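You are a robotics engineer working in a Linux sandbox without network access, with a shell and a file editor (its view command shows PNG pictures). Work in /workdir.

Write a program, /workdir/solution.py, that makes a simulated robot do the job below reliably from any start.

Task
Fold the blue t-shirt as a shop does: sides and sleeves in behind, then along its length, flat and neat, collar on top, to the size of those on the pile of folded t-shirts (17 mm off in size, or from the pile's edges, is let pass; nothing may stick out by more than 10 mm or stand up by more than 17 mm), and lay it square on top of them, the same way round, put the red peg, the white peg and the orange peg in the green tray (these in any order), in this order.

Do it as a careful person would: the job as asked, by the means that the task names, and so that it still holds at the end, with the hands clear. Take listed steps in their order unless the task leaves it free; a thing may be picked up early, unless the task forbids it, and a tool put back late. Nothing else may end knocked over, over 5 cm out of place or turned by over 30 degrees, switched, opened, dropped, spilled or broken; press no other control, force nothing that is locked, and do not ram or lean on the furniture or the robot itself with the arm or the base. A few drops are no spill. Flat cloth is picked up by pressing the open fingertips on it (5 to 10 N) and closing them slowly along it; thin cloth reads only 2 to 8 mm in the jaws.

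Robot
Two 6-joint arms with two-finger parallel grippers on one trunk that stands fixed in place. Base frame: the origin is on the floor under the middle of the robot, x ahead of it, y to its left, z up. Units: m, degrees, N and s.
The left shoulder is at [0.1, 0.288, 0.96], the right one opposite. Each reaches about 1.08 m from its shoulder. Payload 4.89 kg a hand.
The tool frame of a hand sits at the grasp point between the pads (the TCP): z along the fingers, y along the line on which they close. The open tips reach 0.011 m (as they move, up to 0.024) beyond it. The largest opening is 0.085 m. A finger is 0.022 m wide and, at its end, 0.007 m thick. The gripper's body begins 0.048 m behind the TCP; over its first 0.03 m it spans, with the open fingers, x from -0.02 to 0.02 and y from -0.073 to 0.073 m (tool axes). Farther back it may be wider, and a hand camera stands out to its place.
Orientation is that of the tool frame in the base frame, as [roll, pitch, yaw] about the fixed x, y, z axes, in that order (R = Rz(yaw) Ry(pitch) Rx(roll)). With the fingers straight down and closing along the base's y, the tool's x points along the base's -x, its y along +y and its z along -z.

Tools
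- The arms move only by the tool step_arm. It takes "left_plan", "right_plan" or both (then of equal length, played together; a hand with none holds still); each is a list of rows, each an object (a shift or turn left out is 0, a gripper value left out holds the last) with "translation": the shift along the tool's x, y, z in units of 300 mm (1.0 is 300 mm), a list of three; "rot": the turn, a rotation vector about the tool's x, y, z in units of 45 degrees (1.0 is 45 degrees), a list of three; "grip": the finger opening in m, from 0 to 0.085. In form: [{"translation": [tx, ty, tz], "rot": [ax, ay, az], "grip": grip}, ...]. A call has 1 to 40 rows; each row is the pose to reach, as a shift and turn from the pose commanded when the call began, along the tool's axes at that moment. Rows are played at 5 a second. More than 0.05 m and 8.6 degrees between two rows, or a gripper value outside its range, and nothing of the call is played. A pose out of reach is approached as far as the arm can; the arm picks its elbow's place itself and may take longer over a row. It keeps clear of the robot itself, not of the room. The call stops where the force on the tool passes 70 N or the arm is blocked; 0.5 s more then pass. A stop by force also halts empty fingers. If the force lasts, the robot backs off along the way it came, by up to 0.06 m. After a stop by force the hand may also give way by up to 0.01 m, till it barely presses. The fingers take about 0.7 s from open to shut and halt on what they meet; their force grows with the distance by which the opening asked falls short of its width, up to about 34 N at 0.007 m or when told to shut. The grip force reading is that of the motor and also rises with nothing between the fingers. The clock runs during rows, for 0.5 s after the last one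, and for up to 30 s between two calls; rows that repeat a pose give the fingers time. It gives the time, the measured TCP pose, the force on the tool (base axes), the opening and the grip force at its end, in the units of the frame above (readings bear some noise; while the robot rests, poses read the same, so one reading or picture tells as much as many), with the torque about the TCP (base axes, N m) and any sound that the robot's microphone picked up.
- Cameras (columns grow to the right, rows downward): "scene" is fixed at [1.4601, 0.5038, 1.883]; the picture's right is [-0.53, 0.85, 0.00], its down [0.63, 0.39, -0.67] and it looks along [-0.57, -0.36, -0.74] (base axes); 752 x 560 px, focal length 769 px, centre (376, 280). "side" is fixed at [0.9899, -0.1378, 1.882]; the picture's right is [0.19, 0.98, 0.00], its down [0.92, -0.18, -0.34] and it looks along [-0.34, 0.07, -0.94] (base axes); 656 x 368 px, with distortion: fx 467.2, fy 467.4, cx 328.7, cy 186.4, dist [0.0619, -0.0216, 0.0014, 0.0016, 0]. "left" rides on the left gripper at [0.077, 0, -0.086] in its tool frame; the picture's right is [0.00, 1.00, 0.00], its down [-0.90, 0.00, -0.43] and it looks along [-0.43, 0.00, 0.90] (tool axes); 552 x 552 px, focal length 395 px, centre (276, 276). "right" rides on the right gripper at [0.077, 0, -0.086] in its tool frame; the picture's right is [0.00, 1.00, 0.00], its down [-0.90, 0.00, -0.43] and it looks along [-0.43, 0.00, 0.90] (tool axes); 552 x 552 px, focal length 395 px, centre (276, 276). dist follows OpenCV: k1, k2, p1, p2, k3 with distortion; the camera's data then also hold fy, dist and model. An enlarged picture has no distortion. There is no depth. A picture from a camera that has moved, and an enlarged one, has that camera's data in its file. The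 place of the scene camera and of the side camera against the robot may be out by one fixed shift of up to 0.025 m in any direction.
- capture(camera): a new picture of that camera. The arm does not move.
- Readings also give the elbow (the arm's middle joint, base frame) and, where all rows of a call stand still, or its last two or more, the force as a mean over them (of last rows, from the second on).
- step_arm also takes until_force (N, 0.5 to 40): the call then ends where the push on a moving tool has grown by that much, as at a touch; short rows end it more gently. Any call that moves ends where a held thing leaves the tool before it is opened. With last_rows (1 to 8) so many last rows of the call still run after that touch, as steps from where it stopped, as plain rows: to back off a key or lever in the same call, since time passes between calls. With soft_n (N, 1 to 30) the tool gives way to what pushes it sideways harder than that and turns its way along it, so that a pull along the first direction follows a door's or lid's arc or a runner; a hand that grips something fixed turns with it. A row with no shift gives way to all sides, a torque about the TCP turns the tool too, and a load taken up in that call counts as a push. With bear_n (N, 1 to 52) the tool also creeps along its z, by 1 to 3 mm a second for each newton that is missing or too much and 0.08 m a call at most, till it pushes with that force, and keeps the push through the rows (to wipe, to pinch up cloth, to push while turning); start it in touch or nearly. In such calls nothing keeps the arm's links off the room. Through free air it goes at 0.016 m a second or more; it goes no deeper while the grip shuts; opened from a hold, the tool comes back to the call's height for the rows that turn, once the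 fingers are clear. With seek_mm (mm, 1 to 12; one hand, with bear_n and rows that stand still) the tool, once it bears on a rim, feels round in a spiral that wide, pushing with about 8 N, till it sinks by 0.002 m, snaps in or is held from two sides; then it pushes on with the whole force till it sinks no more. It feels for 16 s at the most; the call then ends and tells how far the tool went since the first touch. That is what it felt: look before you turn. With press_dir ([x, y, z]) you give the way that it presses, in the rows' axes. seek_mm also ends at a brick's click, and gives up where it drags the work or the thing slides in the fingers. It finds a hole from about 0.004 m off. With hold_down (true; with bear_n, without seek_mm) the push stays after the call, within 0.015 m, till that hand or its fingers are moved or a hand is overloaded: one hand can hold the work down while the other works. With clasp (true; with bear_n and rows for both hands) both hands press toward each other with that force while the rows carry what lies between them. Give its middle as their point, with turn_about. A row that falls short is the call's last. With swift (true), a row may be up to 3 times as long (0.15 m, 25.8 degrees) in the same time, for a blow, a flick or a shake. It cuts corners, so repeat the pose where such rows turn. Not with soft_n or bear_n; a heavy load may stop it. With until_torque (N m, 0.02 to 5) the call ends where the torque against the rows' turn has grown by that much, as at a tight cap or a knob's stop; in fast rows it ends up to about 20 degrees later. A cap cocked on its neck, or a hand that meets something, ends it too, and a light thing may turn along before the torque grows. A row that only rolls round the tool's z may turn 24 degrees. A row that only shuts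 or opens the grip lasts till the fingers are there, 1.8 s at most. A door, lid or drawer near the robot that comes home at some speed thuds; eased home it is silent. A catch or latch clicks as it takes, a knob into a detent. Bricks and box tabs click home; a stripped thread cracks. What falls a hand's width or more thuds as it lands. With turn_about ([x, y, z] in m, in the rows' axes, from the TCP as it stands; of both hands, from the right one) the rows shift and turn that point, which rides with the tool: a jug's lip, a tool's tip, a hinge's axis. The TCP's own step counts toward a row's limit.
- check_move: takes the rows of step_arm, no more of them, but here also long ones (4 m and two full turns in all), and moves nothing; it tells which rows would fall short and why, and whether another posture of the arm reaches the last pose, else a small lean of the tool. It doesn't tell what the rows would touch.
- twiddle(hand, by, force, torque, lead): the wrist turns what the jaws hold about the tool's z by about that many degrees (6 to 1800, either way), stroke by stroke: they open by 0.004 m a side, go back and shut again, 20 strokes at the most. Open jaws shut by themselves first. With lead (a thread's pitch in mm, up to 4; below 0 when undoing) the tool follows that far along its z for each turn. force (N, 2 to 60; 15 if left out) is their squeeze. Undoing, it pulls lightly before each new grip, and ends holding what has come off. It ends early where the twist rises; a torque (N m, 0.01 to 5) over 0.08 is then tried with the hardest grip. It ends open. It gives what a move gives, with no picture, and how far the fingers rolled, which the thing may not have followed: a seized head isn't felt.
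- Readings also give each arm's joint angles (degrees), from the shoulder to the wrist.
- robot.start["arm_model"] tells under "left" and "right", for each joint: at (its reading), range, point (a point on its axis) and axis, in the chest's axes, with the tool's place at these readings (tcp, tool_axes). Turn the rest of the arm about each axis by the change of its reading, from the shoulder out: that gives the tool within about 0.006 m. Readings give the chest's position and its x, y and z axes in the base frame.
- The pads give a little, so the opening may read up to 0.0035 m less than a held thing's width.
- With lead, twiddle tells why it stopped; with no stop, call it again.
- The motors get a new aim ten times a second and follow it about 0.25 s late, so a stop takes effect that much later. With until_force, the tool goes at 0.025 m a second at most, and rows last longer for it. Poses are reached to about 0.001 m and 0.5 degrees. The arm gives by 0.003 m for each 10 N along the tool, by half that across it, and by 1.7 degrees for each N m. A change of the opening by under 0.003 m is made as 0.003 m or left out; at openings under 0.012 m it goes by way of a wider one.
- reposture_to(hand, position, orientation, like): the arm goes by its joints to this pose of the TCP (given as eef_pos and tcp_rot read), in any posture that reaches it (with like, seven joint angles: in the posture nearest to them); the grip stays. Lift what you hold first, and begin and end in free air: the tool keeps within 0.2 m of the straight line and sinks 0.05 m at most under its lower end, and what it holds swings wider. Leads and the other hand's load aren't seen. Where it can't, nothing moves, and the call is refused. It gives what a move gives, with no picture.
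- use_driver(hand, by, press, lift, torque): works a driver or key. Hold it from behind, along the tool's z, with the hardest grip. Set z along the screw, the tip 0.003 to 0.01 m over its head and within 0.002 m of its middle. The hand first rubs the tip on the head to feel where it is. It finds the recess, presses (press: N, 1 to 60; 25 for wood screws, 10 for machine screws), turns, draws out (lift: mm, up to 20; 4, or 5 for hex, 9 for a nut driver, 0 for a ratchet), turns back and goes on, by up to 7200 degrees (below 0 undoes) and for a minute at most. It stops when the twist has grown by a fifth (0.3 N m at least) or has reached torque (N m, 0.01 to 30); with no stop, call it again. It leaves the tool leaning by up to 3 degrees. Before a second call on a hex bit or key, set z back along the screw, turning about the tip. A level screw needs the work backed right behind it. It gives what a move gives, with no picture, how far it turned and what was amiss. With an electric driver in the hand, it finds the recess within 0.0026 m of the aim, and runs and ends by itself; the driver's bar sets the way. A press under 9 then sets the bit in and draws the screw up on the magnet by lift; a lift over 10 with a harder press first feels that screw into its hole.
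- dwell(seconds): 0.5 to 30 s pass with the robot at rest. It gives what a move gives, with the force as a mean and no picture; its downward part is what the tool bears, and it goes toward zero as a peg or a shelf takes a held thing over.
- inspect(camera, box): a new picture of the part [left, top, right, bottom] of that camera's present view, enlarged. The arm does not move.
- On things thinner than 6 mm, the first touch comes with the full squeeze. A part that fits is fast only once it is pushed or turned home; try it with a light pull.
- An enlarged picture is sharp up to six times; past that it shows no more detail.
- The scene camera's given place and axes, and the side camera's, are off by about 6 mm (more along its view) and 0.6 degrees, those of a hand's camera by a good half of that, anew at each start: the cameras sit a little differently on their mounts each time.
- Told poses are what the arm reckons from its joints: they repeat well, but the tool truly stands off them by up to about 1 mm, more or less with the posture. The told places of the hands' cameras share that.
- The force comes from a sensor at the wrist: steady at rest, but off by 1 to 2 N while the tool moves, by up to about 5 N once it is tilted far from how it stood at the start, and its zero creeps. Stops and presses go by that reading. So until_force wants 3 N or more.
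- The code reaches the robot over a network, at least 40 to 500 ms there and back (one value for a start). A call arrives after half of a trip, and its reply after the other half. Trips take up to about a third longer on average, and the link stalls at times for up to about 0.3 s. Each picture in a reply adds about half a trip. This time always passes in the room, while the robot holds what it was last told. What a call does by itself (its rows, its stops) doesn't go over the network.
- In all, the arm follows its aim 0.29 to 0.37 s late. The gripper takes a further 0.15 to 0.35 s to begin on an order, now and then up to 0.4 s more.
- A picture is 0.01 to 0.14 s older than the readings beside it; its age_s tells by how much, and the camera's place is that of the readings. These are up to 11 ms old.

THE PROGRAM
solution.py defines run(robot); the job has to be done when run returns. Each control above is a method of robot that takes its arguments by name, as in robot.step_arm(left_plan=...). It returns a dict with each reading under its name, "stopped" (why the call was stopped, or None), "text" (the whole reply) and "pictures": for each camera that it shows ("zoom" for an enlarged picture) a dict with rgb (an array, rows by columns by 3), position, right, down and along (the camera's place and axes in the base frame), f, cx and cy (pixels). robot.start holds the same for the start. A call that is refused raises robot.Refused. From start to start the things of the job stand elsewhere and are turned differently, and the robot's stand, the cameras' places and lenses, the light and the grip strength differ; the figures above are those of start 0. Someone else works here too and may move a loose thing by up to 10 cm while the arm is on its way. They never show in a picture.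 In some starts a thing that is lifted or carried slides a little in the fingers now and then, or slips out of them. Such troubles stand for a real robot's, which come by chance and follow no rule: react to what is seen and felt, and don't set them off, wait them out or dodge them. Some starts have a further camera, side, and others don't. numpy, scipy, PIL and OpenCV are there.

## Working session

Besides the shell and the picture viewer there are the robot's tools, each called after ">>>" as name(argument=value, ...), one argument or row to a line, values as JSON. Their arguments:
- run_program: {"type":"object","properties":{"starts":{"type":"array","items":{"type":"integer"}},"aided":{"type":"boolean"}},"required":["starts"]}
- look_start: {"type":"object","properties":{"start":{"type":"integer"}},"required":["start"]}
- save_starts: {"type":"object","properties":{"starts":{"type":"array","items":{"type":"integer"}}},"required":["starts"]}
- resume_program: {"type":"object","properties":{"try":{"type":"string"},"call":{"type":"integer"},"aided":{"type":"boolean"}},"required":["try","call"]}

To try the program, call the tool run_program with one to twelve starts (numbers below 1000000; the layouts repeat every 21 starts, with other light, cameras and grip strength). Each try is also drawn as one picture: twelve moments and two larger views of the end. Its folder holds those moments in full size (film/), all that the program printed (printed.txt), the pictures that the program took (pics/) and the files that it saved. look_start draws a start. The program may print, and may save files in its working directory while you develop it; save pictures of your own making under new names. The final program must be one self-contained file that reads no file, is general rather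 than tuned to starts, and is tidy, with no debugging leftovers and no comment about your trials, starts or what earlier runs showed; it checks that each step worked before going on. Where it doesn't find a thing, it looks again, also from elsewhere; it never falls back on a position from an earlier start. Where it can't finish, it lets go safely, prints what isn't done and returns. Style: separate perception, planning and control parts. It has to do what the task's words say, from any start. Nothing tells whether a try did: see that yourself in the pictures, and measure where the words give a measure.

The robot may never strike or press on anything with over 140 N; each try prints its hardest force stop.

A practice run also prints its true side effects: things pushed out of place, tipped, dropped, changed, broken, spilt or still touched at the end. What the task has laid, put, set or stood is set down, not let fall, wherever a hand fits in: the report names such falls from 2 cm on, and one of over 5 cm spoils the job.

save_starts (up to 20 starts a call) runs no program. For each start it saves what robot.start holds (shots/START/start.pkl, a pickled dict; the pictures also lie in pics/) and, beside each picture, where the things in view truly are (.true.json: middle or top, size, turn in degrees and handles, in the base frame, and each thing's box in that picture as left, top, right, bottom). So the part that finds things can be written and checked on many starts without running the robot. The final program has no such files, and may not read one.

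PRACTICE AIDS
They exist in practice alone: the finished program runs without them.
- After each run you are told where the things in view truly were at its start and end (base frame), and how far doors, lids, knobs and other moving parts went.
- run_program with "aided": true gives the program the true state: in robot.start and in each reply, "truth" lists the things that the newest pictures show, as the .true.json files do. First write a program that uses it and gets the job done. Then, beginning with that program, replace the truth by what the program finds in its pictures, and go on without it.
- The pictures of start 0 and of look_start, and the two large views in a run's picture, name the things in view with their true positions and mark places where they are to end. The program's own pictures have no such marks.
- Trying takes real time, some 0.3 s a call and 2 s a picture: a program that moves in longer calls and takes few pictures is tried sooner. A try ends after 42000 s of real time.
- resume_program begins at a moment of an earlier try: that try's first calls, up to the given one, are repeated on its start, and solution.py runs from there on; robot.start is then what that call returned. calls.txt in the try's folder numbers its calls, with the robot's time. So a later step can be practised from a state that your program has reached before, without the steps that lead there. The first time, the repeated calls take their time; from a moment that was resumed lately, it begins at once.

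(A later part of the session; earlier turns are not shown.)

View /workdir/tmp/a.png

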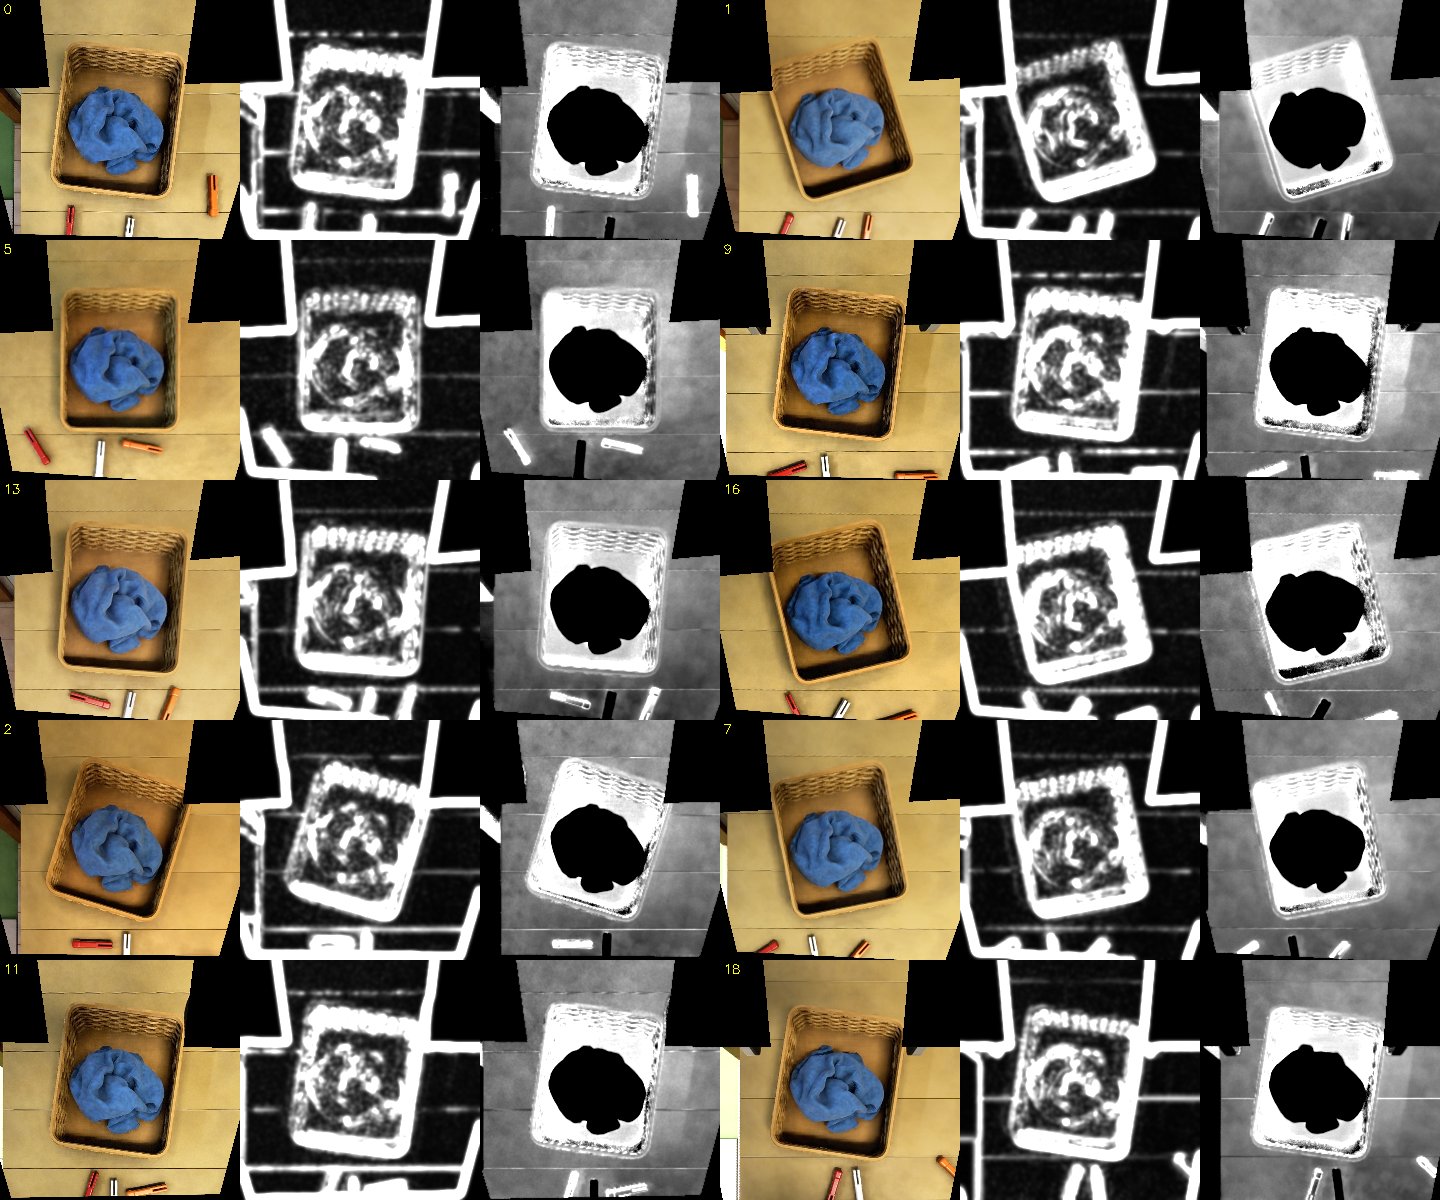

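```bash
cd /workdir; ls dev dev/old; wc -l dev/*.py
```

```text
dev:
a_geo.py
b2_things.py
b_see.py
c_arm.py
e10.py
e11.py
e7.py
e8.py
e9.py
fake.py
fake7.py
fake8.py
lay.py
lib10.py
lib7.py
mont.py
old
ortho.py
pl.py
t_basket.py
t_fit.py
t_scene.py
z_dev.py

dev/old:
air.py
base.py
e1.py
e2.py
e3.py
e4.py
e5.py
e6.py
p0.py
tab.py
  135 dev/a_geo.py
   92 dev/b2_things.py
  174 dev/b_see.py
   85 dev/c_arm.py
    9 dev/e10.py
   17 dev/e11.py
  145 dev/e7.py
   55 dev/e8.py
   52 dev/e9.py
   29 dev/fake.py
   15 dev/fake7.py
   13 dev/fake8.py
    4 dev/lay.py
  138 dev/lib10.py
  139 dev/lib7.py
   15 dev/mont.py
   29 dev/ortho.py
   16 dev/pl.py
   11 dev/t_basket.py
   26 dev/t_fit.py
   14 dev/t_scene.py
   36 dev/z_dev.py
 1249 total
```

```bash
cd /workdir/dev; cat a_geo.py b_see.py
```

```text
"""Folds a t-shirt onto a pile of folded ones and puts three pegs into a tray."""
import cv2
import numpy as np
from scipy import ndimage, optimize
from scipy.spatial.transform import Rotation

# ---------------------------------------------------------------------------
# Geometry and arm model
#
# A pose is [x, y, z, yaw, lean_x, lean_y], placed at the ends of the pads.  At
# yaw 0 and no lean the fingers point down and close along y, with the camera
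# towards the robot.  The lean is the level direction in which the fingers are
# swung, times the angle.
# ---------------------------------------------------------------------------

HANDS = ("left", "right")
OTHER = {"left": "right", "right": "left"}
SIDE = {"left": 1, "right": -1}
SHOULDER = {hand: np.array([0.06, 0.42 * SIDE[hand], 0.96]) for hand in HANDS}
PAD_END = 0.02
WRIST_OFFSET, WRIST_LINK, TOOL_LENGTH, ARM_LENGTH = 0.134, 0.1, 0.242 + PAD_END, 0.812
CAMERA_PLACE = np.array([0.077, 0.0, -0.086 - PAD_END])
CAMERA_PITCH = 25.5
DOWN = np.diag([-1.0, 1.0, -1.0])


def wrap(angle, period=360):
    return (angle + period / 2) % period - period / 2


def unit(angle):
    return np.array([np.cos(np.radians(angle)), np.sin(np.radians(angle))])


def heading(vector):
    return np.degrees(np.arctan2(vector[1], vector[0]))


def norm(vector):
    return float(np.linalg.norm(vector))


def turned(vector):
    """The rotation matrix of a rotation vector in degrees."""
    return cv2.Rodrigues(np.radians(np.asarray(vector, float)))[0]


def angle_between(first, second):
    return np.degrees(np.arccos(np.clip((np.sum(first * second) - 1) / 2, -1, 1)))


def pose(xy, z, yaw, lean=(0, 0)):
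    return np.array([xy[0], xy[1], z, yaw, lean[0], lean[1]], float)


def shifted(q, xy=(0, 0), z=0.0):
    return q + pose(xy, z, 0)


def axes(q):
    return turned([q[5], -q[4], 0]) @ turned([0, 0, q[3]]) @ DOWN


def tcp(q):
    return q[:3] - PAD_END * axes(q)[:, 2]


def pose_from_axes(place, matrix, yaw_near):
    fingers = matrix[:, 2]
    lean = np.degrees(np.arccos(np.clip(-fingers[2], -1, 1))) * unit(heading(fingers))
    upright = turned([-lean[1], lean[0], 0]) @ matrix @ DOWN
    return pose(place, place[2], yaw_near + wrap(heading(upright[:, 0]) - yaw_near), lean)


def outward(hand, point):
    return heading(np.asarray(point[:2]) - SHOULDER[hand][:2])


def reachable(hand, q, margin=0.0):
    matrix = axes(q)
    wrist = q[:3] - TOOL_LENGTH * matrix[:, 2] - SHOULDER[hand]
    offset = -SIDE[hand] * WRIST_OFFSET
    pan = np.arctan2(wrist[1], wrist[0]) - np.arcsin(np.clip(offset / norm(wrist[:2]), -1, 1))
    normal = np.array([-np.sin(pan), np.cos(pan), 0])
    link = np.cross(matrix[:, 2], normal)
    bend = norm(link)
    link /= bend
    roll = np.degrees(np.arctan2(matrix[:, 1] @ link, -matrix[:, 0] @ link))
    stretch = norm(wrist - WRIST_LINK * link - offset * normal)
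    return 0.25 < stretch < ARM_LENGTH - margin and abs(roll) < 172 and bend > 0.34


def within_reach(hand, q):
    """The pose, leant outward as far as the arm needs to get there, or else drawn in."""
    away = unit(outward(hand, q))
    needed = 70 * away - q[4:]

    def eased(share):
        return q + pose(-0.2 * max(share - 1, 0) * away, 0, 0, min(share, 1) * needed)

    if reachable(hand, q):
        return q
    low, high = 0.0, next((share for share in np.arange(0.1, 2, 0.1) if reachable(hand, eased(share))), 0.0)
    for _ in range(5):
        middle = (low + high) / 2
        low, high = (low, middle) if reachable(hand, eased(middle)) else (middle, high)
    return eased(high)


def tip_length(opening):
    """How far the fingertips reach beyond the TCP."""
    return np.interp(opening, [0, 0.012, 0.025, 0.04, 0.055, 0.07, 0.085],
                     [0.0237, 0.0242, 0.0237, 0.0223, 0.0198, 0.0159, 0.0108])


def tips_at(xy, z, yaw, lean=(0, 0), opening=0.0):
    """The pose with the middle of the fingertips over xy and their lowest edge at z."""
    q = pose(xy, z, yaw, lean)
    matrix = axes(q)
    q[:3] -= (tip_length(opening) - PAD_END) * matrix[:, 2]
    q[2] += 0.011 * abs(matrix[2, 0]) + (opening / 2 + 0.007) * abs(matrix[2, 1])
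    return q


def look_pose(hand, target, distance, yaw, slant=0):
    """The pose from which the hand's camera sees the target as steeply as the arm allows."""
    away = unit(outward(hand, target))
    for angle in range(slant, 60, 2):
        swing = turned(angle * np.array([away[1], -away[0], 0]))
        matrix = swing @ axes(pose((0, 0), 0, yaw, -CAMERA_PITCH * unit(yaw)))
        place = np.asarray(target) + distance * swing[:, 2] - matrix @ CAMERA_PLACE
        q = pose_from_axes(place, matrix, yaw)
        if reachable(hand, q, 0.01):
            break
    return q


# ---------------------------------------------------------------------------
# Perception
# ---------------------------------------------------------------------------

class View:
    """A hand camera's picture with its place in the base frame."""

    def __init__(self, picture):
        self.rgb = picture["rgb"]
        self.place = np.array(picture["position"])
        self.axes = np.array([picture["right"], picture["down"], picture["along"]])
        self.focal = picture["f"]
        self.centre = np.array([picture["cx"], picture["cy"]])

    def project(self, points):
        local = (np.asarray(points) - self.place) @ self.axes.T
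        return self.centre + self.focal * local[..., :2] / np.maximum(local[..., 2:], 1e-6)

    def rays(self, pixels):
        flat = (np.asarray(pixels, float) - self.centre) / self.focal
        return np.concatenate([flat, np.ones_like(flat[..., :1])], -1) @ self.axes

    def on_plane(self, pixels, z):
        rays = self.rays(pixels)
        return (self.place + rays * (z - self.place[2]) / rays[..., 2:])[..., :2]

    def clear(self):
        """The pixels that the open fingers leave free."""
        rows, columns = np.indices(self.rgb.shape[:2])
        across = np.abs(columns - self.centre[0]) / self.focal
        down = (rows - self.centre[1]) / self.focal
        return ~((across > 0.32) & (down > 0.16))


class Plan:
    """Views redrawn from above on a level plane; rows run along x, columns along y."""

    def __init__(self, views, centre, z, half=0.36, step=0.002):
        self.views, self.z, self.step = views, z, step
        self.corner = np.asarray(centre[:2]) - half
        shape = tuple((2 * np.ones(2) * half / step).astype(int))
        self.xy = self.corner + step * np.moveaxis(np.indices(shape), 0, -1)
        self.rgb, nearest = np.zeros(shape + (3,), np.uint8), np.full(shape, np.inf)
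        for view in views:
            pixels = view.project(np.dstack([self.xy, np.full(shape, z)])).astype(np.float32)
            seen = cv2.remap(view.clear().astype(np.uint8), pixels, None, cv2.INTER_NEAREST) > 0
            distance = np.where(seen, np.linalg.norm(self.xy - view.place[:2], axis=-1), np.inf)
            better = distance < nearest
            self.rgb[better] = cv2.remap(view.rgb, pixels, None, cv2.INTER_LINEAR)[better]
            nearest[better] = distance[better]
        self.seen = np.isfinite(nearest)

    def sample(self, layer, points):
        cells = (np.asarray(points) - self.corner) / self.step
        return ndimage.map_coordinates(layer.astype(np.float32), np.moveaxis(cells, -1, 0), order=1, mode="nearest")

    def distance(self, mask):
        """Signed distance from the mask's outline, positive outside."""
        outside, inside = ndimage.distance_transform_edt(~mask), ndimage.distance_transform_edt(mask)
        return self.step * np.where(mask, 0.5 - inside, outside - 0.5)


def channels(rgb):
    return np.moveaxis(cv2.GaussianBlur(rgb, (0, 0), 0.7).astype(np.float32), -1, 0)


def tints(rgb):
    """Logarithms of red over green, of blue over green and of the brightness."""
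    red, green, blue = np.log(channels(rgb) + 2)
    return red - green, blue - green, green


def is_blue(rgb):
    red, green, blue = channels(rgb)
    return (blue > 1.25 * red + 4) & (blue > 1.03 * green + 2)


def largest(mask):
    labels, count = ndimage.label(mask)
    if count == 0:
        return mask
    return labels == 1 + np.argmax(np.bincount(labels.ravel())[1:])


def shirt_mask(plan):
    mask = ndimage.binary_opening(is_blue(plan.rgb) & plan.seen)
    return ndimage.binary_fill_holes(largest(mask))


def far_tip(plan, mask, direction):
    """The end of the cloth that reaches farthest that way, and the heading from it into the cloth."""
    points = plan.xy[mask]
    reach = points @ direction
    end = points[np.argmax(reach)]
    end = points[(reach > reach.max() - 0.004) & (np.linalg.norm(points - end, axis=1) < 0.015)].mean(0)
    near = points[np.linalg.norm(points - end, axis=1) < 0.035]
    return end, heading(near.mean(0) - end)


class Cut:
    """The outline of one half of the t-shirt as (across, down) from the middle of its top."""
    NECK = np.array([0.0, 0.015])
    COLLAR = np.array([0.055, 0.0])
    SHOULDER = np.array([0.132, 0.045])
    CUFF_TOP = np.array([0.245, 0.115])
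    CUFF_LOW = np.array([0.19, 0.195])
    ARMPIT = np.array([0.155, 0.178])
    HEM = np.array([0.155, 0.42])
    HEM_MIDDLE = np.array([0.0, 0.42])
    HALF = [NECK, COLLAR, SHOULDER, CUFF_TOP, CUFF_LOW, ARMPIT, HEM, HEM_MIDDLE]


def outline(corners, side=1, spacing=0.006):
    """Points along a part of the cut, with their outward normals; side -1 is the other half."""
    points, normals = [], []
    for start, end in zip(corners[:-1], corners[1:]):
        count = max(1, round(norm(end - start) / spacing))
        along = (end - start) / norm(end - start)
        points += [start + (end - start) * (k + 0.5) / count for k in range(count)]
        normals += [(along[1], -along[0])] * count
    return np.hstack([points, normals]) * [side, 1, side, 1]


class Frame:
    """Where the cut lies on the table: its origin, the heading of `down`, and the side of `across`."""

    def __init__(self, origin, angle, side):
        self.origin, self.angle, self.side = np.asarray(origin), angle, side
        self.down, self.across = unit(angle), side * unit(angle + 90)

    def place(self, points):
        return self.origin + np.asarray(points) @ np.array([self.across, self.down])

    def local(self, points):
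        return (np.asarray(points) - self.origin) @ np.array([self.across, self.down]).T


def fit_outline(plan, mask, model, sides=(1, -1), angles=range(0, 360, 4)):
    """The frame in which the model outline best follows the mask's, and the share of it that does."""
    coarse = cv2.GaussianBlur(mask.astype(np.float32), (0, 0), 2)[::2, ::2]
    step, middle = 2 * plan.step, model[:, :2].mean(0)
    radius = int(np.linalg.norm(model[:, :2] - middle, axis=1).max() / step) + 4
    best = (-np.inf, None)
    for side in sides:
        for angle in angles:
            frame = Frame((0, 0), angle, side)
            kernel = np.zeros((2 * radius + 1,) * 2, np.float32)
            for sign in (1, -1):
                cells = frame.place(model[:, :2] - middle - sign * 0.008 * model[:, 2:]) / step
                np.add.at(kernel, tuple(np.round(cells).astype(int).T + radius), sign)
            score = cv2.filter2D(coarse, -1, kernel, borderType=cv2.BORDER_CONSTANT)
            cell = np.array(np.unravel_index(np.argmax(score), score.shape))
            if score.max() > best[0]:
                best = (score.max(), Frame(plan.corner + step * cell - frame.place(middle), angle, side))
    frame, distance = best[1], plan.distance(mask)

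    def misses(x):
        return plan.sample(distance, Frame(x[:2], x[2], frame.side).place(model[:, :2]))

    x = optimize.least_squares(misses, [*frame.origin, frame.angle], loss="cauchy", f_scale=0.004,
                               x_scale=[0.01, 0.01, 3], diff_step=1e-3).x
    return Frame(x[:2], x[2], frame.side), float(np.mean(np.abs(misses(x)) < 0.008))


def diagonal_model():
    """What shows of a shirt laid down by a cuff and the opposite hem corner."""
    return np.vstack([outline(Cut.HALF[:6] + [(Cut.ARMPIT + Cut.HEM) / 2]), outline(Cut.HALF[:3], -1)])


def open_model():
    """What shows of a shirt laid down by one side."""
    return np.vstack([outline(Cut.HALF), outline(Cut.HALF[:3], -1), outline(Cut.HALF[-2:], -1)])
```

```bash
cd /workdir/dev; cat b2_things.py c_arm.py z_dev.py e11.py
```

```text
class Box(Frame):
    """A rectangle lying level: its middle, the heading of its length, and [width, length]."""

    def __init__(self, centre, angle, size):
        super().__init__(np.asarray(centre[:2], float), angle, 1)
        self.size = np.asarray(size, float)

    @classmethod
    def around(cls, points):
        centre, size, angle = cv2.minAreaRect(np.float32(points) * 1000)
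        angle += 90 * (size[1] > size[0])
        return cls(np.array(centre) / 1000, wrap(angle, 180), np.sort(size) / 1000)

    def moved(self, centre, angle=None):
        return Box(centre, self.angle if angle is None else angle, self.size)

    def corners(self):
        return self.place(np.array([[1, -1], [1, 1], [-1, 1], [-1, -1]]) * self.size / 2)

    def gap(self, points):
        """How far points lie outside; negative inside."""
        beyond = np.abs(self.local(points)) - self.size / 2
        return np.linalg.norm(np.maximum(beyond, 0), axis=-1) + np.minimum(beyond.max(-1), 0)

    def low(self):
        return self.corners().min(0)

    def high(self):
        return self.corners().max(0)


def wood_tints(plan):
    """The tints of a plan, measured from those of the table top."""
    redness, blueness, light = tints(plan.rgb)
    wood = plan.seen & (np.abs(redness - 0.22) < 0.25) & (np.abs(blueness + 0.65) < 0.3)
    if wood.sum() < 100:
        return redness - 0.22, blueness + 0.65, light - np.median(light)
    return [layer - np.median(layer[wood]) for layer in (redness, blueness, light)]


def find_table(plan):
    """The table top, whose edges run along x and y."""
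    redness, blueness, light = wood_tints(plan)
    wood = plan.seen * (np.exp(-(redness / 0.2) ** 2 - (blueness / 0.25) ** 2 - (light / 1.2) ** 2) - 0.45)
    spans = [slice(None), slice(None)]
    for axis in (1, 0, 1, 0):
        sums = np.r_[0, np.cumsum(np.moveaxis(wood, axis, 0)[:, spans[1 - axis]].sum(1))]
        end = np.argmax(sums - np.minimum.accumulate(sums))
        spans[axis] = slice(np.argmin(sums[:end + 1]), end)
    low, high = (plan.corner + plan.step * (np.array([getattr(span, end) for span in spans]) - 0.5)
                 for end in ("start", "stop"))
    return Box((low + high) / 2, 90, high - low)


def colour_mask(plan, colour):
    redness, blueness, light = wood_tints(plan)
    return plan.seen & {"red": (redness > 0.55) & (blueness > -0.3),
                        "green": (redness < -0.3) & (blueness < 0.5),
                        "orange": (redness > 0.22) & (blueness < -0.2) & (redness - blueness > 0.65) & (light > -1),
                        "white": (blueness > 0.33) & (np.abs(redness + 0.18) < 0.2) & (light > -0.1)}[colour]


def find_box(plan, mask, size, slack):
    """The patch of the mask that is nearest to a rectangle of that size, or None."""
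    labels, _ = ndimage.label(ndimage.binary_fill_holes(mask))
    best, found = 1.0, None
    for label in np.flatnonzero(np.bincount(labels.ravel()) * plan.step ** 2 > 0.3 * np.prod(size)):
        if label:
            box = Box.around(plan.xy[labels == label])
            miss = norm((box.size - size) / slack)
            if miss < best:
                best, found = miss, box
    return found


def find_tray(plan):
    return find_box(plan, ndimage.binary_closing(colour_mask(plan, "green"), iterations=2), TRAY_SIZE, 0.04)


def find_peg(plan, colour, allowed):
    mask = ndimage.binary_closing(colour_mask(plan, colour) & allowed, iterations=max(1, round(0.003 / plan.step)))
    return find_box(plan, ndimage.binary_opening(mask), PEG_SIZE, np.array([0.016, 0.03]))


def find_basket(plan, inside):
    """The wickerwork round a point, told from the table by its texture."""
    light = tints(plan.rgb)[2]
    texture = ndimage.gaussian_filter(np.abs(light - ndimage.gaussian_filter(light, 0.004 / plan.step)), 0.003 / plan.step)
    return texture


TRAY_SIZE, PEG_SIZE, BASKET_SIZE, PILE_SIZE = (0.11, 0.15), (0.019, 0.096), (0.24, 0.29), (0.189, 0.229)


# ---------------------------------------------------------------------------
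# Control
# ---------------------------------------------------------------------------

OPEN = 0.085
CREEP, SLOW, STEADY, QUICK = (0.006, 2), (0.02, 5), (0.045, 8), (0.09, 20)


class Trouble(Exception):
    """A step did not work."""


class Arms:
    """Both arms, moved through waypoints."""

    def __init__(self, robot):
        self.robot, self.reply = robot, robot.start
        self.q = {hand: self.measured(hand, outward(hand, robot.start[hand + "_eef_pos"])) for hand in HANDS}

    def measured(self, hand, yaw_near):
        matrix = Rotation.from_euler("xyz", self.reply[hand + "_tcp_rot"], degrees=True).as_matrix()
        return pose_from_axes(self.reply[hand + "_eef_pos"] + PAD_END * matrix[:, 2], matrix, yaw_near)

    def opening(self, hand):
        return self.reply[hand + "_gripper_width"]

    def force(self, hand):
        return np.array(self.reply[hand + "_wrist_force"])

    def look(self, hand):
        return View(self.robot.capture(camera=hand)["pictures"][hand])

    def play(self, poses, grip=None, **options):
        """Plays one pose a row for each hand; tells whether the rows ran to their end."""
        count = len(next(iter(poses.values())))
        for first in range(0, count, 40):
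            plans = {}
            for hand, track in poses.items():
                start, matrix = tcp(self.q[hand]), axes(self.q[hand])
                plans[hand + "_plan"] = [
                    {"translation": (matrix.T @ (tcp(q) - start) / 0.3).tolist(),
                     "rot": (Rotation.from_matrix(matrix.T @ axes(q)).as_rotvec(degrees=True) / 45).tolist(),
                     **({"grip": float(grip[hand])} if grip and hand in grip else {})}
                    for q in track[first:first + 40]]
            self.reply = self.robot.step_arm(**plans, **options)
            complete = not self.reply["stopped"]
            for hand, track in poses.items():
                goal = track[first:first + 40][-1]
                now = self.measured(hand, (goal[3] + self.q[hand][3]) / 2)
                complete &= norm(now[:3] - goal[:3]) < 0.02 and angle_between(axes(now), axes(goal)) < 6
            for hand, track in poses.items():
                goal = track[first:first + 40][-1]
                self.q[hand] = goal.copy() if complete and "bear_n" not in options else self.measured(hand, (goal[3] + self.q[hand][3]) / 2)
            if not complete:
                return False
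        return True

    def move(self, ways, pace=QUICK, grip=None, gentle=False, rest=0, **options):
        """Moves each named hand through its waypoints, all in step."""
        tracks, cost = {}, 1e-4
        for hand, way in ways.items():
            corners = np.vstack([self.q[hand], way])
            where = np.linspace(0, len(corners) - 1, 10 * len(corners) - 9)
            dense = np.stack([np.interp(where, np.arange(len(corners)), column) for column in corners.T], 1)
            track = np.array([dense[0]] + [within_reach(hand, q) for q in dense[1:]])
            matrices = [axes(q) for q in track]
            turns = [angle_between(*pair) for pair in zip(matrices[:-1], matrices[1:])]
            steps = np.linalg.norm(np.diff([tcp(q) for q in track], axis=0), axis=1)
            tracks[hand], cost = track, np.maximum(cost, np.maximum(steps / pace[0], np.array(turns) / pace[1]))
        progress = np.r_[0, np.cumsum(cost)]
        count = int(np.ceil(progress[-1] * (1.7 if gentle else 1)))
        share = np.arange(1, count + 1) / count
        if gentle:
            share -= 0.7 * np.sin(2 * np.pi * share) / (2 * np.pi)
        share = np.r_[share, np.ones(rest)] * progress[-1]
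        poses = {hand: np.stack([np.interp(share, progress, column) for column in track.T], 1)
                 for hand, track in tracks.items()}
        if pace[0] > STEADY[0]:
            options["swift"] = True
        return self.play(poses, grip, **options)

    def grip(self, openings):
        self.play({hand: [self.q[hand]] for hand in openings}, openings)


import time, json
np.set_printoptions(precision=3,suppress=True,linewidth=200)
_log=None
def log(*a):
    global _log
    if _log is None: _log=open('log.txt','w')
    print(*a,file=_log,flush=True)
class Spy:
    """logs calls and saves pictures (development only)"""
    def __init__(s,r):
        s.r=r; s.start=r.start; s.n=0; s.t0=time.time(); s.clock=r.start['clock']; s.Refused=r.Refused; s.tag='v'
        s.truth={t['name']:t for t in r.start.get('truth',[])}
    def step_arm(s,**kw):
        t=time.time(); r=s.r.step_arm(**kw); s.n+=1
        txt=''
        for h in HANDS:
            if h+'_plan' in kw:
                n=len(kw[h+'_plan']); M=Rotation.from_euler("xyz",r[h+"_tcp_rot"],degrees=True).as_matrix(); q=pose_from_axes(r[h+'_eef_pos']+PAD_END*M[:,2],M,0)
                txt+=f" | {h[0]} {q[:3]} {np.round(q[3:]).astype(int)} F{np.round(r[h+'_wrist_force'],1)} w{r[h+'_gripper_width']}"
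        log(f"#{s.n} t{r['clock']:.0f}+{r['clock']-s.clock:.1f} {n}r R{time.time()-s.t0:.0f}{txt} {(r['stopped'] or '')[:130]} {r.get('sound') or ''}")
        s.clock=r['clock']; return r
    def capture(s,camera):
        r=s.r.capture(camera=camera); s.n+=1
        s.truth.update({t['name']:t for t in r.get('truth',[])})
        t=s.truth.get('blue t-shirt'); p=r['pictures'][camera]
        if t: log(f'#{s.n} PIC',camera,s.tag,'own',t['own_corners'],'neck',t['neck'],'top',t['top_z'])
        else: log(f'#{s.n} PIC',camera,s.tag)
        name=f'v{s.n:03d}_{s.tag}'
        cv2.imwrite(name+'.png',p['rgb'][...,::-1])
        json.dump({k:np.asarray(v).tolist() for k,v in p.items() if k!='rgb'}|{'truth':t,'all':r.get('truth')},open(name+'.json','w'))
        return r
    def __getattr__(s,k): return getattr(s.r,k)
def snap(a,tag,cam='scene'):
    a.robot.tag=tag; a.robot.capture(cam)

TABLE=0.74
def run(robot):
    a=Arms(Spy(robot))
    for k,ys in enumerate([(0.8,0.0),(0.4,-0.4),(0.0,-0.8)]):
        a.move({h:look_pose(h,[0.82,y,TABLE],0.6,0,15) for h,y in zip(HANDS,ys)})
        for h in HANDS:
            a.robot.tag=f'scan{k}{h[0]}'; a.look(h)
    T=a.robot.truth
    c=T['blue t-shirt']['centre']; t=T['peg dish']['top']; p=[v for k,v in T.items() if 'folded' in k]
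    pc=p[0]['centre'] if p else [t[0]+0.23,t[1]+0.08,0.78]
    a.move({'left':look_pose('left',[c[0],c[1],0.8],0.4,0),'right':look_pose('right',[pc[0],pc[1],0.78],0.38,0)})
    a.robot.tag='basket'; a.look('left'); a.robot.tag='pile'; a.look('right')
    w=T['white peg']['centre']
    a.move({'left':look_pose('left',w,0.35,0),'right':look_pose('right',t,0.3,0)})
    a.robot.tag='pegs'; a.look('left'); a.robot.tag='tray'; a.look('right')
    json.dump(T,open('all.json','w'))
```

```bash
cd /workdir/dev; cat lib10.py
```

```text
TABLE=0.74
INWARD={'left':90,'right':-90}
def pinch_pose(hand,xy,close,yaw_near,z=TABLE,opening=0.04,least=0):
    """least: signed minimum lean along unit(yaw)"""
    for off in sorted(range(-45,46,5),key=abs):
        yaw=yaw_near+wrap(close+off-90-yaw_near,180)
        sign=np.sign(least) or np.sign(unit(yaw)@unit(outward(hand,xy)))
        for tilt in range(abs(least),(26 if sign>0 else 36)+1,2):
            q=tips_at(xy,z,yaw,sign*tilt*unit(yaw),opening)
            if reachable(hand,q,0.004) and reachable(hand,shifted(q,z=0.03),0.001):
                if off: log('  pinch off',hand,off)
                return q
    raise Trouble(f'out of reach {hand} {xy}')
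def descend(a,qs,opening):
    a.move({h:[np.r_[q[:2],max(TABLE+0.13,(q[2]+a.q[h][2])/2),q[3:]],np.r_[q[:2],max(TABLE+0.085,q[2]+0.05),q[3:]]] for h,q in qs.items()},grip={h:opening for h in qs})
    if not a.move({h:shifted(q,z=0.004) for h,q in qs.items()},SLOW,until_force=14): log('!! early touch')
def pinch(a,qs,press=0.001,opening=0.04):
    descend(a,qs,opening)
    a.play({h:[shifted(q,z=-press)] for h,q in qs.items()})
    a.grip({h:0 for h in qs})
def rest_pose(h,yc): return pose([0.5,yc+SIDE[h]*0.36],1.0,INWARD[h]*0.5)
def pair(x,yc,z,half,lean=(0,0)):
    return {h:pose([x,yc+SIDE[h]*half],z,INWARD[h],lean) for h in HANDS}
def through(*ps): return {h:[p[h] for p in ps] for h in HANDS}
def span(a): return norm(a.q['left'][:3]-a.q['right'][:3])
def stretch(a,most):
    d=a.q['left'][:2]-a.q['right'][:2]; d/=norm(d)
    a.move({h:shifted(a.q[h],d*SIDE[h]*most/2) for h in HANDS},(0.005,2),until_force=3); log('span',span(a)); return span(a)
def max_x(h,y,reach=1.06): return 0.06+np.sqrt(reach**2-(y-SHOULDER[h][1])**2)
def line(x,yc,z,half,lean):
    xs={h:min(x,max_x(h,yc+SIDE[h]*half)) for h in HANDS}; dy=np.sqrt(half**2-((xs['left']-xs['right'])/2)**2)
    return {h:pose([xs[h],yc+SIDE[h]*dy],z,INWARD[h],lean) for h in HANDS}
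def lay_near(a,yc,half,drop,end):
    a.move(through(line(end+drop+0.02,yc,TABLE+drop+0.03,half,(30,0))),gentle=True,rest=2)
    a.move(through(*[line(end+z+0.015,yc,TABLE+z,half,(30,0)) for z in np.linspace(drop,0.04,6)],line(end,yc,TABLE+0.016,half,(38,0))),(0.06,15),gentle=True)
def let_go(a,hands=HANDS,opening=0.028):
    a.play({h:[shifted(a.q[h],z=0.004)]*3 for h in hands},{h:opening for h in hands})
    a.move({h:shifted(a.q[h],-0.04*axes(a.q[h])[:2,2],0.03) for h in hands},STEADY)
def survey(a,xy,yc,tag,z=TABLE+0.005,dist=0.52):
    h='left' if xy[1]>0 else 'right'; g=OTHER[h]
    a.move({h:[shifted(a.q[h],z=0.12),look_pose(h,[xy[0],xy[1]+SIDE[h]*0.09*dist/0.52,TABLE],dist,INWARD[h])],g:[shifted(a.q[g],z=0.12),rest_pose(g,yc)]},grip={h:OPEN,g:OPEN})
    a.robot.tag=tag; plan=Plan(a.look(h),xy,z); return plan,shirt_mask(plan)
def ends(points):
    return dict(zip(HANDS,sorted(points,key=lambda p:-p[1])))
def local_corner(plan,mask,fr,near,direction):
    """extreme of the cloth near a point of the cut"""
    L=fr.local(plan.xy[mask]); L=L[np.linalg.norm(L-near,axis=1)<0.05]; r=L@direction
    return L[r>r.max()-0.003].mean(0)
def rect_model(L,w=0.0945):
    hh=[Cut.NECK,Cut.COLLAR,np.array([w,0.022]),np.array([w,L]),np.array([0,L])]
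    return np.vstack([outline(hh),outline(hh,-1)])
def edge_at(plan,mask,fr,axis,sign,at,width=0.012):
    L=fr.local(plan.xy[mask]); L=L[abs(L[:,1-axis]-at)<width]
    return sign*np.percentile(sign*L[:,axis],99)
def first_side(a,edge,yc,fr,plan,mask):
    s=np.sign(fr.across[0]); hem=edge_at(plan,mask,fr,1,1,s*0.09); side=s*edge_at(plan,mask,fr,0,s,hem-0.025)
    log('hem',hem,'side',side)
    pts=ends([fr.place([s*0.096,0.04]),fr.place([s*(side-0.058),hem-0.016])]); half=norm(pts['left']-pts['right'])/2
    pinch(a,{h:pinch_pose(h,pts[h],fr.angle+90,INWARD[h]) for h in HANDS})
    a.move({h:[shifted(a.q[h],[-0.05,0],0.15),pair(edge+0.22,yc,TABLE+0.39,half-0.008,(30,0))[h]] for h in HANDS},gentle=True)
    half=stretch(a,0.06)/2-0.004; snap(a,'hang1')
    lay_near(a,yc,half,0.33,edge+0.045); let_go(a)
def second_side(a,edge,yc):
    plan,mask=survey(a,[edge+0.18,yc],yc,'one')
    model=np.vstack([outline(Cut.HALF),outline(Cut.HALF[:2]+[np.array([0.09,0.02])],-1),outline([np.array([0.09,Cut.HEM[1]]),Cut.HEM_MIDDLE],-1)])
    fr,score=fit_outline(plan,mask,model); log('one fit',fr.origin,fr.angle,fr.side,score)
    hem=edge_at(plan,mask,fr,1,1,0.12); near=[edge_at(plan,mask,fr,0,-1,v) for v in (0.06,0.15,0.25,hem-0.03)]; log('near edge',near,'hem',hem)
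    k=np.polyfit([0.06,0.15,0.25,hem-0.03],near,1); fold=lambda v:np.polyval(k,v)+0.189
    corner=np.array([edge_at(plan,mask,fr,0,1,hem-0.025),hem]); cuff=(Cut.CUFF_TOP+Cut.CUFF_LOW)/2; axis=np.array([0.825,0.565])
    L=fr.local(plan.xy[mask])-cuff; L=L[abs(L@[axis[1],-axis[0]])<0.015]; cuff=cuff+axis*np.percentile(L@axis,99.5); log('corner',corner,'cuff',cuff)
    local={'cuff':cuff-0.014*axis,'hem':corner-[0.012,0.022]}; hand={n:h for n in local for h,p in ends([fr.place(p) for p in local.values()]).items() if norm(p-fr.place(local[n]))<1e-9}
    close={'cuff':heading(fr.place(axis)-fr.origin),'hem':fr.angle+90}
    qs={hand[n]:pinch_pose(hand[n],fr.place(p),close[n],INWARD[hand[n]],opening=0.035) for n,p in local.items()}
    pinch(a,qs,opening=0.035); ways={}
    for n,p in local.items():
        h=hand[n]; d=p[0]-fold(p[1]); way=[]; log(n,'d',d)
        twist=-2*wrap(close[n]-fr.angle-90,180)
        for t in (20,50,90,130,155,180):
            s=t/180; u=fold(p[1])+d*np.cos(np.radians(t))+0.012*s
            way.append(pose(fr.place([u,p[1]]),TABLE+0.006+0.016*s+0.85*d*np.sin(np.radians(t)),qs[h][3]+s*twist,qs[h][4:]*(1-s)+40*s*fr.across))
        ways[h]=way
    a.move(ways,STEADY,gentle=True); let_go(a)
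def strip_frame(a,edge,yc,tag,L=0.42,xy=None,dist=0.5,angles=range(0,360,4)):
    plan,mask=survey(a,xy or [edge+0.14,yc],yc,tag,TABLE+0.012,dist)
    fr,score=fit_outline(plan,mask,rect_model(L),(1,),angles); log(tag,'fit',fr.origin,fr.angle,score)
    hem=edge_at(plan,mask,fr,1,1,0,0.07)
    log('  length',hem,'edges',np.array([[edge_at(plan,mask,fr,0,s,v) for v in np.linspace(0.05,hem-0.025,5)] for s in (1,-1)]).tolist())
    return plan,mask,fr
def near_far(a,yc,fr,pts,z,opening):
    outer='left' if yc<0 else 'right'; pts=dict(zip((outer,OTHER[outer]),sorted(pts,key=lambda p:p[0])))
    return {h:pinch_pose(h,pts[h],fr.angle,0,z,opening,14 if h==outer else -14) for h in HANDS}
def hem_over(a,edge,yc):
    plan,mask,fr=strip_frame(a,edge,yc,'strip'); pts=[]
    for s in (1,-1):
        hem=edge_at(plan,mask,fr,1,1,s*0.07); side=edge_at(plan,mask,fr,0,s,hem-0.025); pts.append([side-s*0.024,hem-0.014])
    qs=near_far(a,yc,fr,[fr.place(p) for p in pts],TABLE+0.001,0.04); pinch(a,qs)
    half=(pts[0][0]-pts[1][0])/2; u={h:np.sign(fr.local(qs[h][:2])[0])*half for h in HANDS}; hem=pts[0][1]/2+pts[1][1]/2
    def at(v,z,l): return {h:pose(fr.place([u[h],v]),TABLE+z,qs[h][3],qs[h][4:]+l*fr.down) for h in HANDS}
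    top=hem-0.36+0.16   # where the collar will lie
    slide=0.17
    v0=slide+0.229
    a.move(through(at(hem+0.01,0.04,-10),at(v0+0.005,hem-0.229-0.005,0)),STEADY,gentle=True); snap(a,'hemhang')
    a.move(through(at(v0-0.09,0.125,15),at(slide+0.075,0.05,30),at(slide+0.055,0.03,35)),STEADY,gentle=True); let_go(a)
    return fr.place([0,slide+0.115]),fr.angle
def turn_over(a,edge,yc,c,angle):
    plan,mask,fr=strip_frame(a,edge,yc,'back',0.229,list(c),0.4,range(int(angle)-20,int(angle)+21,2))
    pts=[[edge_at(plan,mask,fr,0,s,0.05)-s*0.022,0.036] for s in (1,-1)]
    qs=near_far(a,yc,fr,[fr.place(p) for p in pts],TABLE+0.004,0.05); pinch(a,qs,opening=0.05)
    u={h:fr.local(qs[h][:2])[0] for h in HANDS}
    def at(v,z,l): return {h:pose(fr.place([u[h],v]),TABLE+z,qs[h][3],qs[h][4:]+l*fr.down) for h in HANDS}
    a.move(through(at(0.04,0.04,5),at(0.08,0.16,0),at(0.02,0.225,-10),at(-0.04,0.225,-15)),STEADY,gentle=True,rest=2); snap(a,'turnhang')
    a.move(through(at(-0.04,0.18,-15),at(0.1,0.05,-30),at(0.15,0.026,-35)),STEADY,gentle=True); let_go(a,opening=0.035)
    return fr.place([0,0.07]),fr.angle+180
def press_slide(a,h,fr,to,L,yaw,force=5,z=0.018):
    mid=np.array([0,L/2]); turn=wrap(to.angle-fr.angle); way=[]
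    for s in np.linspace(0,1,7):
        way.append(pinch_pose(h,fr.place(mid)*(1-s)+to.place(mid)*s,yaw+90+s*turn,yaw+s*turn,TABLE+z,0.08))
    descend(a,{h:way[0]},0.08)
    a.move({h:shifted(way[0],z=-z)},SLOW,until_force=3)
    a.move({h:[shifted(q,z=a.q[h][2]-way[0][2]) for q in way[1:]]},(0.02,6),gentle=False,bear_n=force)
    a.move({h:shifted(a.q[h],z=0.05)},STEADY)
def look_at(a,xy,tag,L,z=TABLE+0.012,h='right',dist=0.45,yaw=0,angles=range(0,360,4)):
    a.move({h:[shifted(a.q[h],z=0.08),look_pose(h,[*xy,z],dist,yaw)]},grip={h:OPEN})
    a.robot.tag=tag; plan=Plan(a.look(h),xy,z); mask=shirt_mask(plan)
    fr,score=fit_outline(plan,mask,rect_model(L),(1,),angles); log(tag,'fit',fr.origin,fr.angle,score); return plan,mask,fr
def onto_pile(a,edge,yc,c,angle,pile):
    plan,mask,fr=strip_frame(a,edge,yc,'packet',0.229,list(c),0.4,range(int(angle)-20,int(angle)+21,2))
    to=Frame(pile.place([-0.26,0]),pile.angle,1); turn=wrap(to.angle-fr.angle); h='right'
    a.move({'left':rest_pose('left',yc+0.1)})
    press_slide(a,h,fr,to,0.229,wrap(to.angle-90,180)*0+wrap(to.angle-180)+np.sign(turn)*90-turn)
    plan,mask,fr=look_at(a,to.place([0,0.11]),'beside',0.229,TABLE+0.02,dist=0.4,angles=range(150,220,3))
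    u=edge_at(plan,mask,fr,0,1,0.115)-0.014; p=fr.place([u,0.115]); q=pinch_pose(h,p,fr.angle+90,0,TABLE+0.003,0.05); pinch(a,{h:q},opening=0.05)
    d=pile.place([u,0.115])-p; e=pinch_pose(h,p+d,pile.angle+90,0,0.782+0.02,0.0)
    a.move({h:[shifted(q,0.05*d,0.085),shifted(q,0.4*d,0.085)]},SLOW); snap(a,'climb')
    a.move({h:[shifted(e,-0.4*d,0.012),e]},SLOW)
    a.grip({h:0.04}); a.move({h:shifted(e,z=0.04)},STEADY)
    look_at(a,pile.place([0,0.11]),'pile',0.229,0.8,dist=0.36,angles=range(130,230,3))
```

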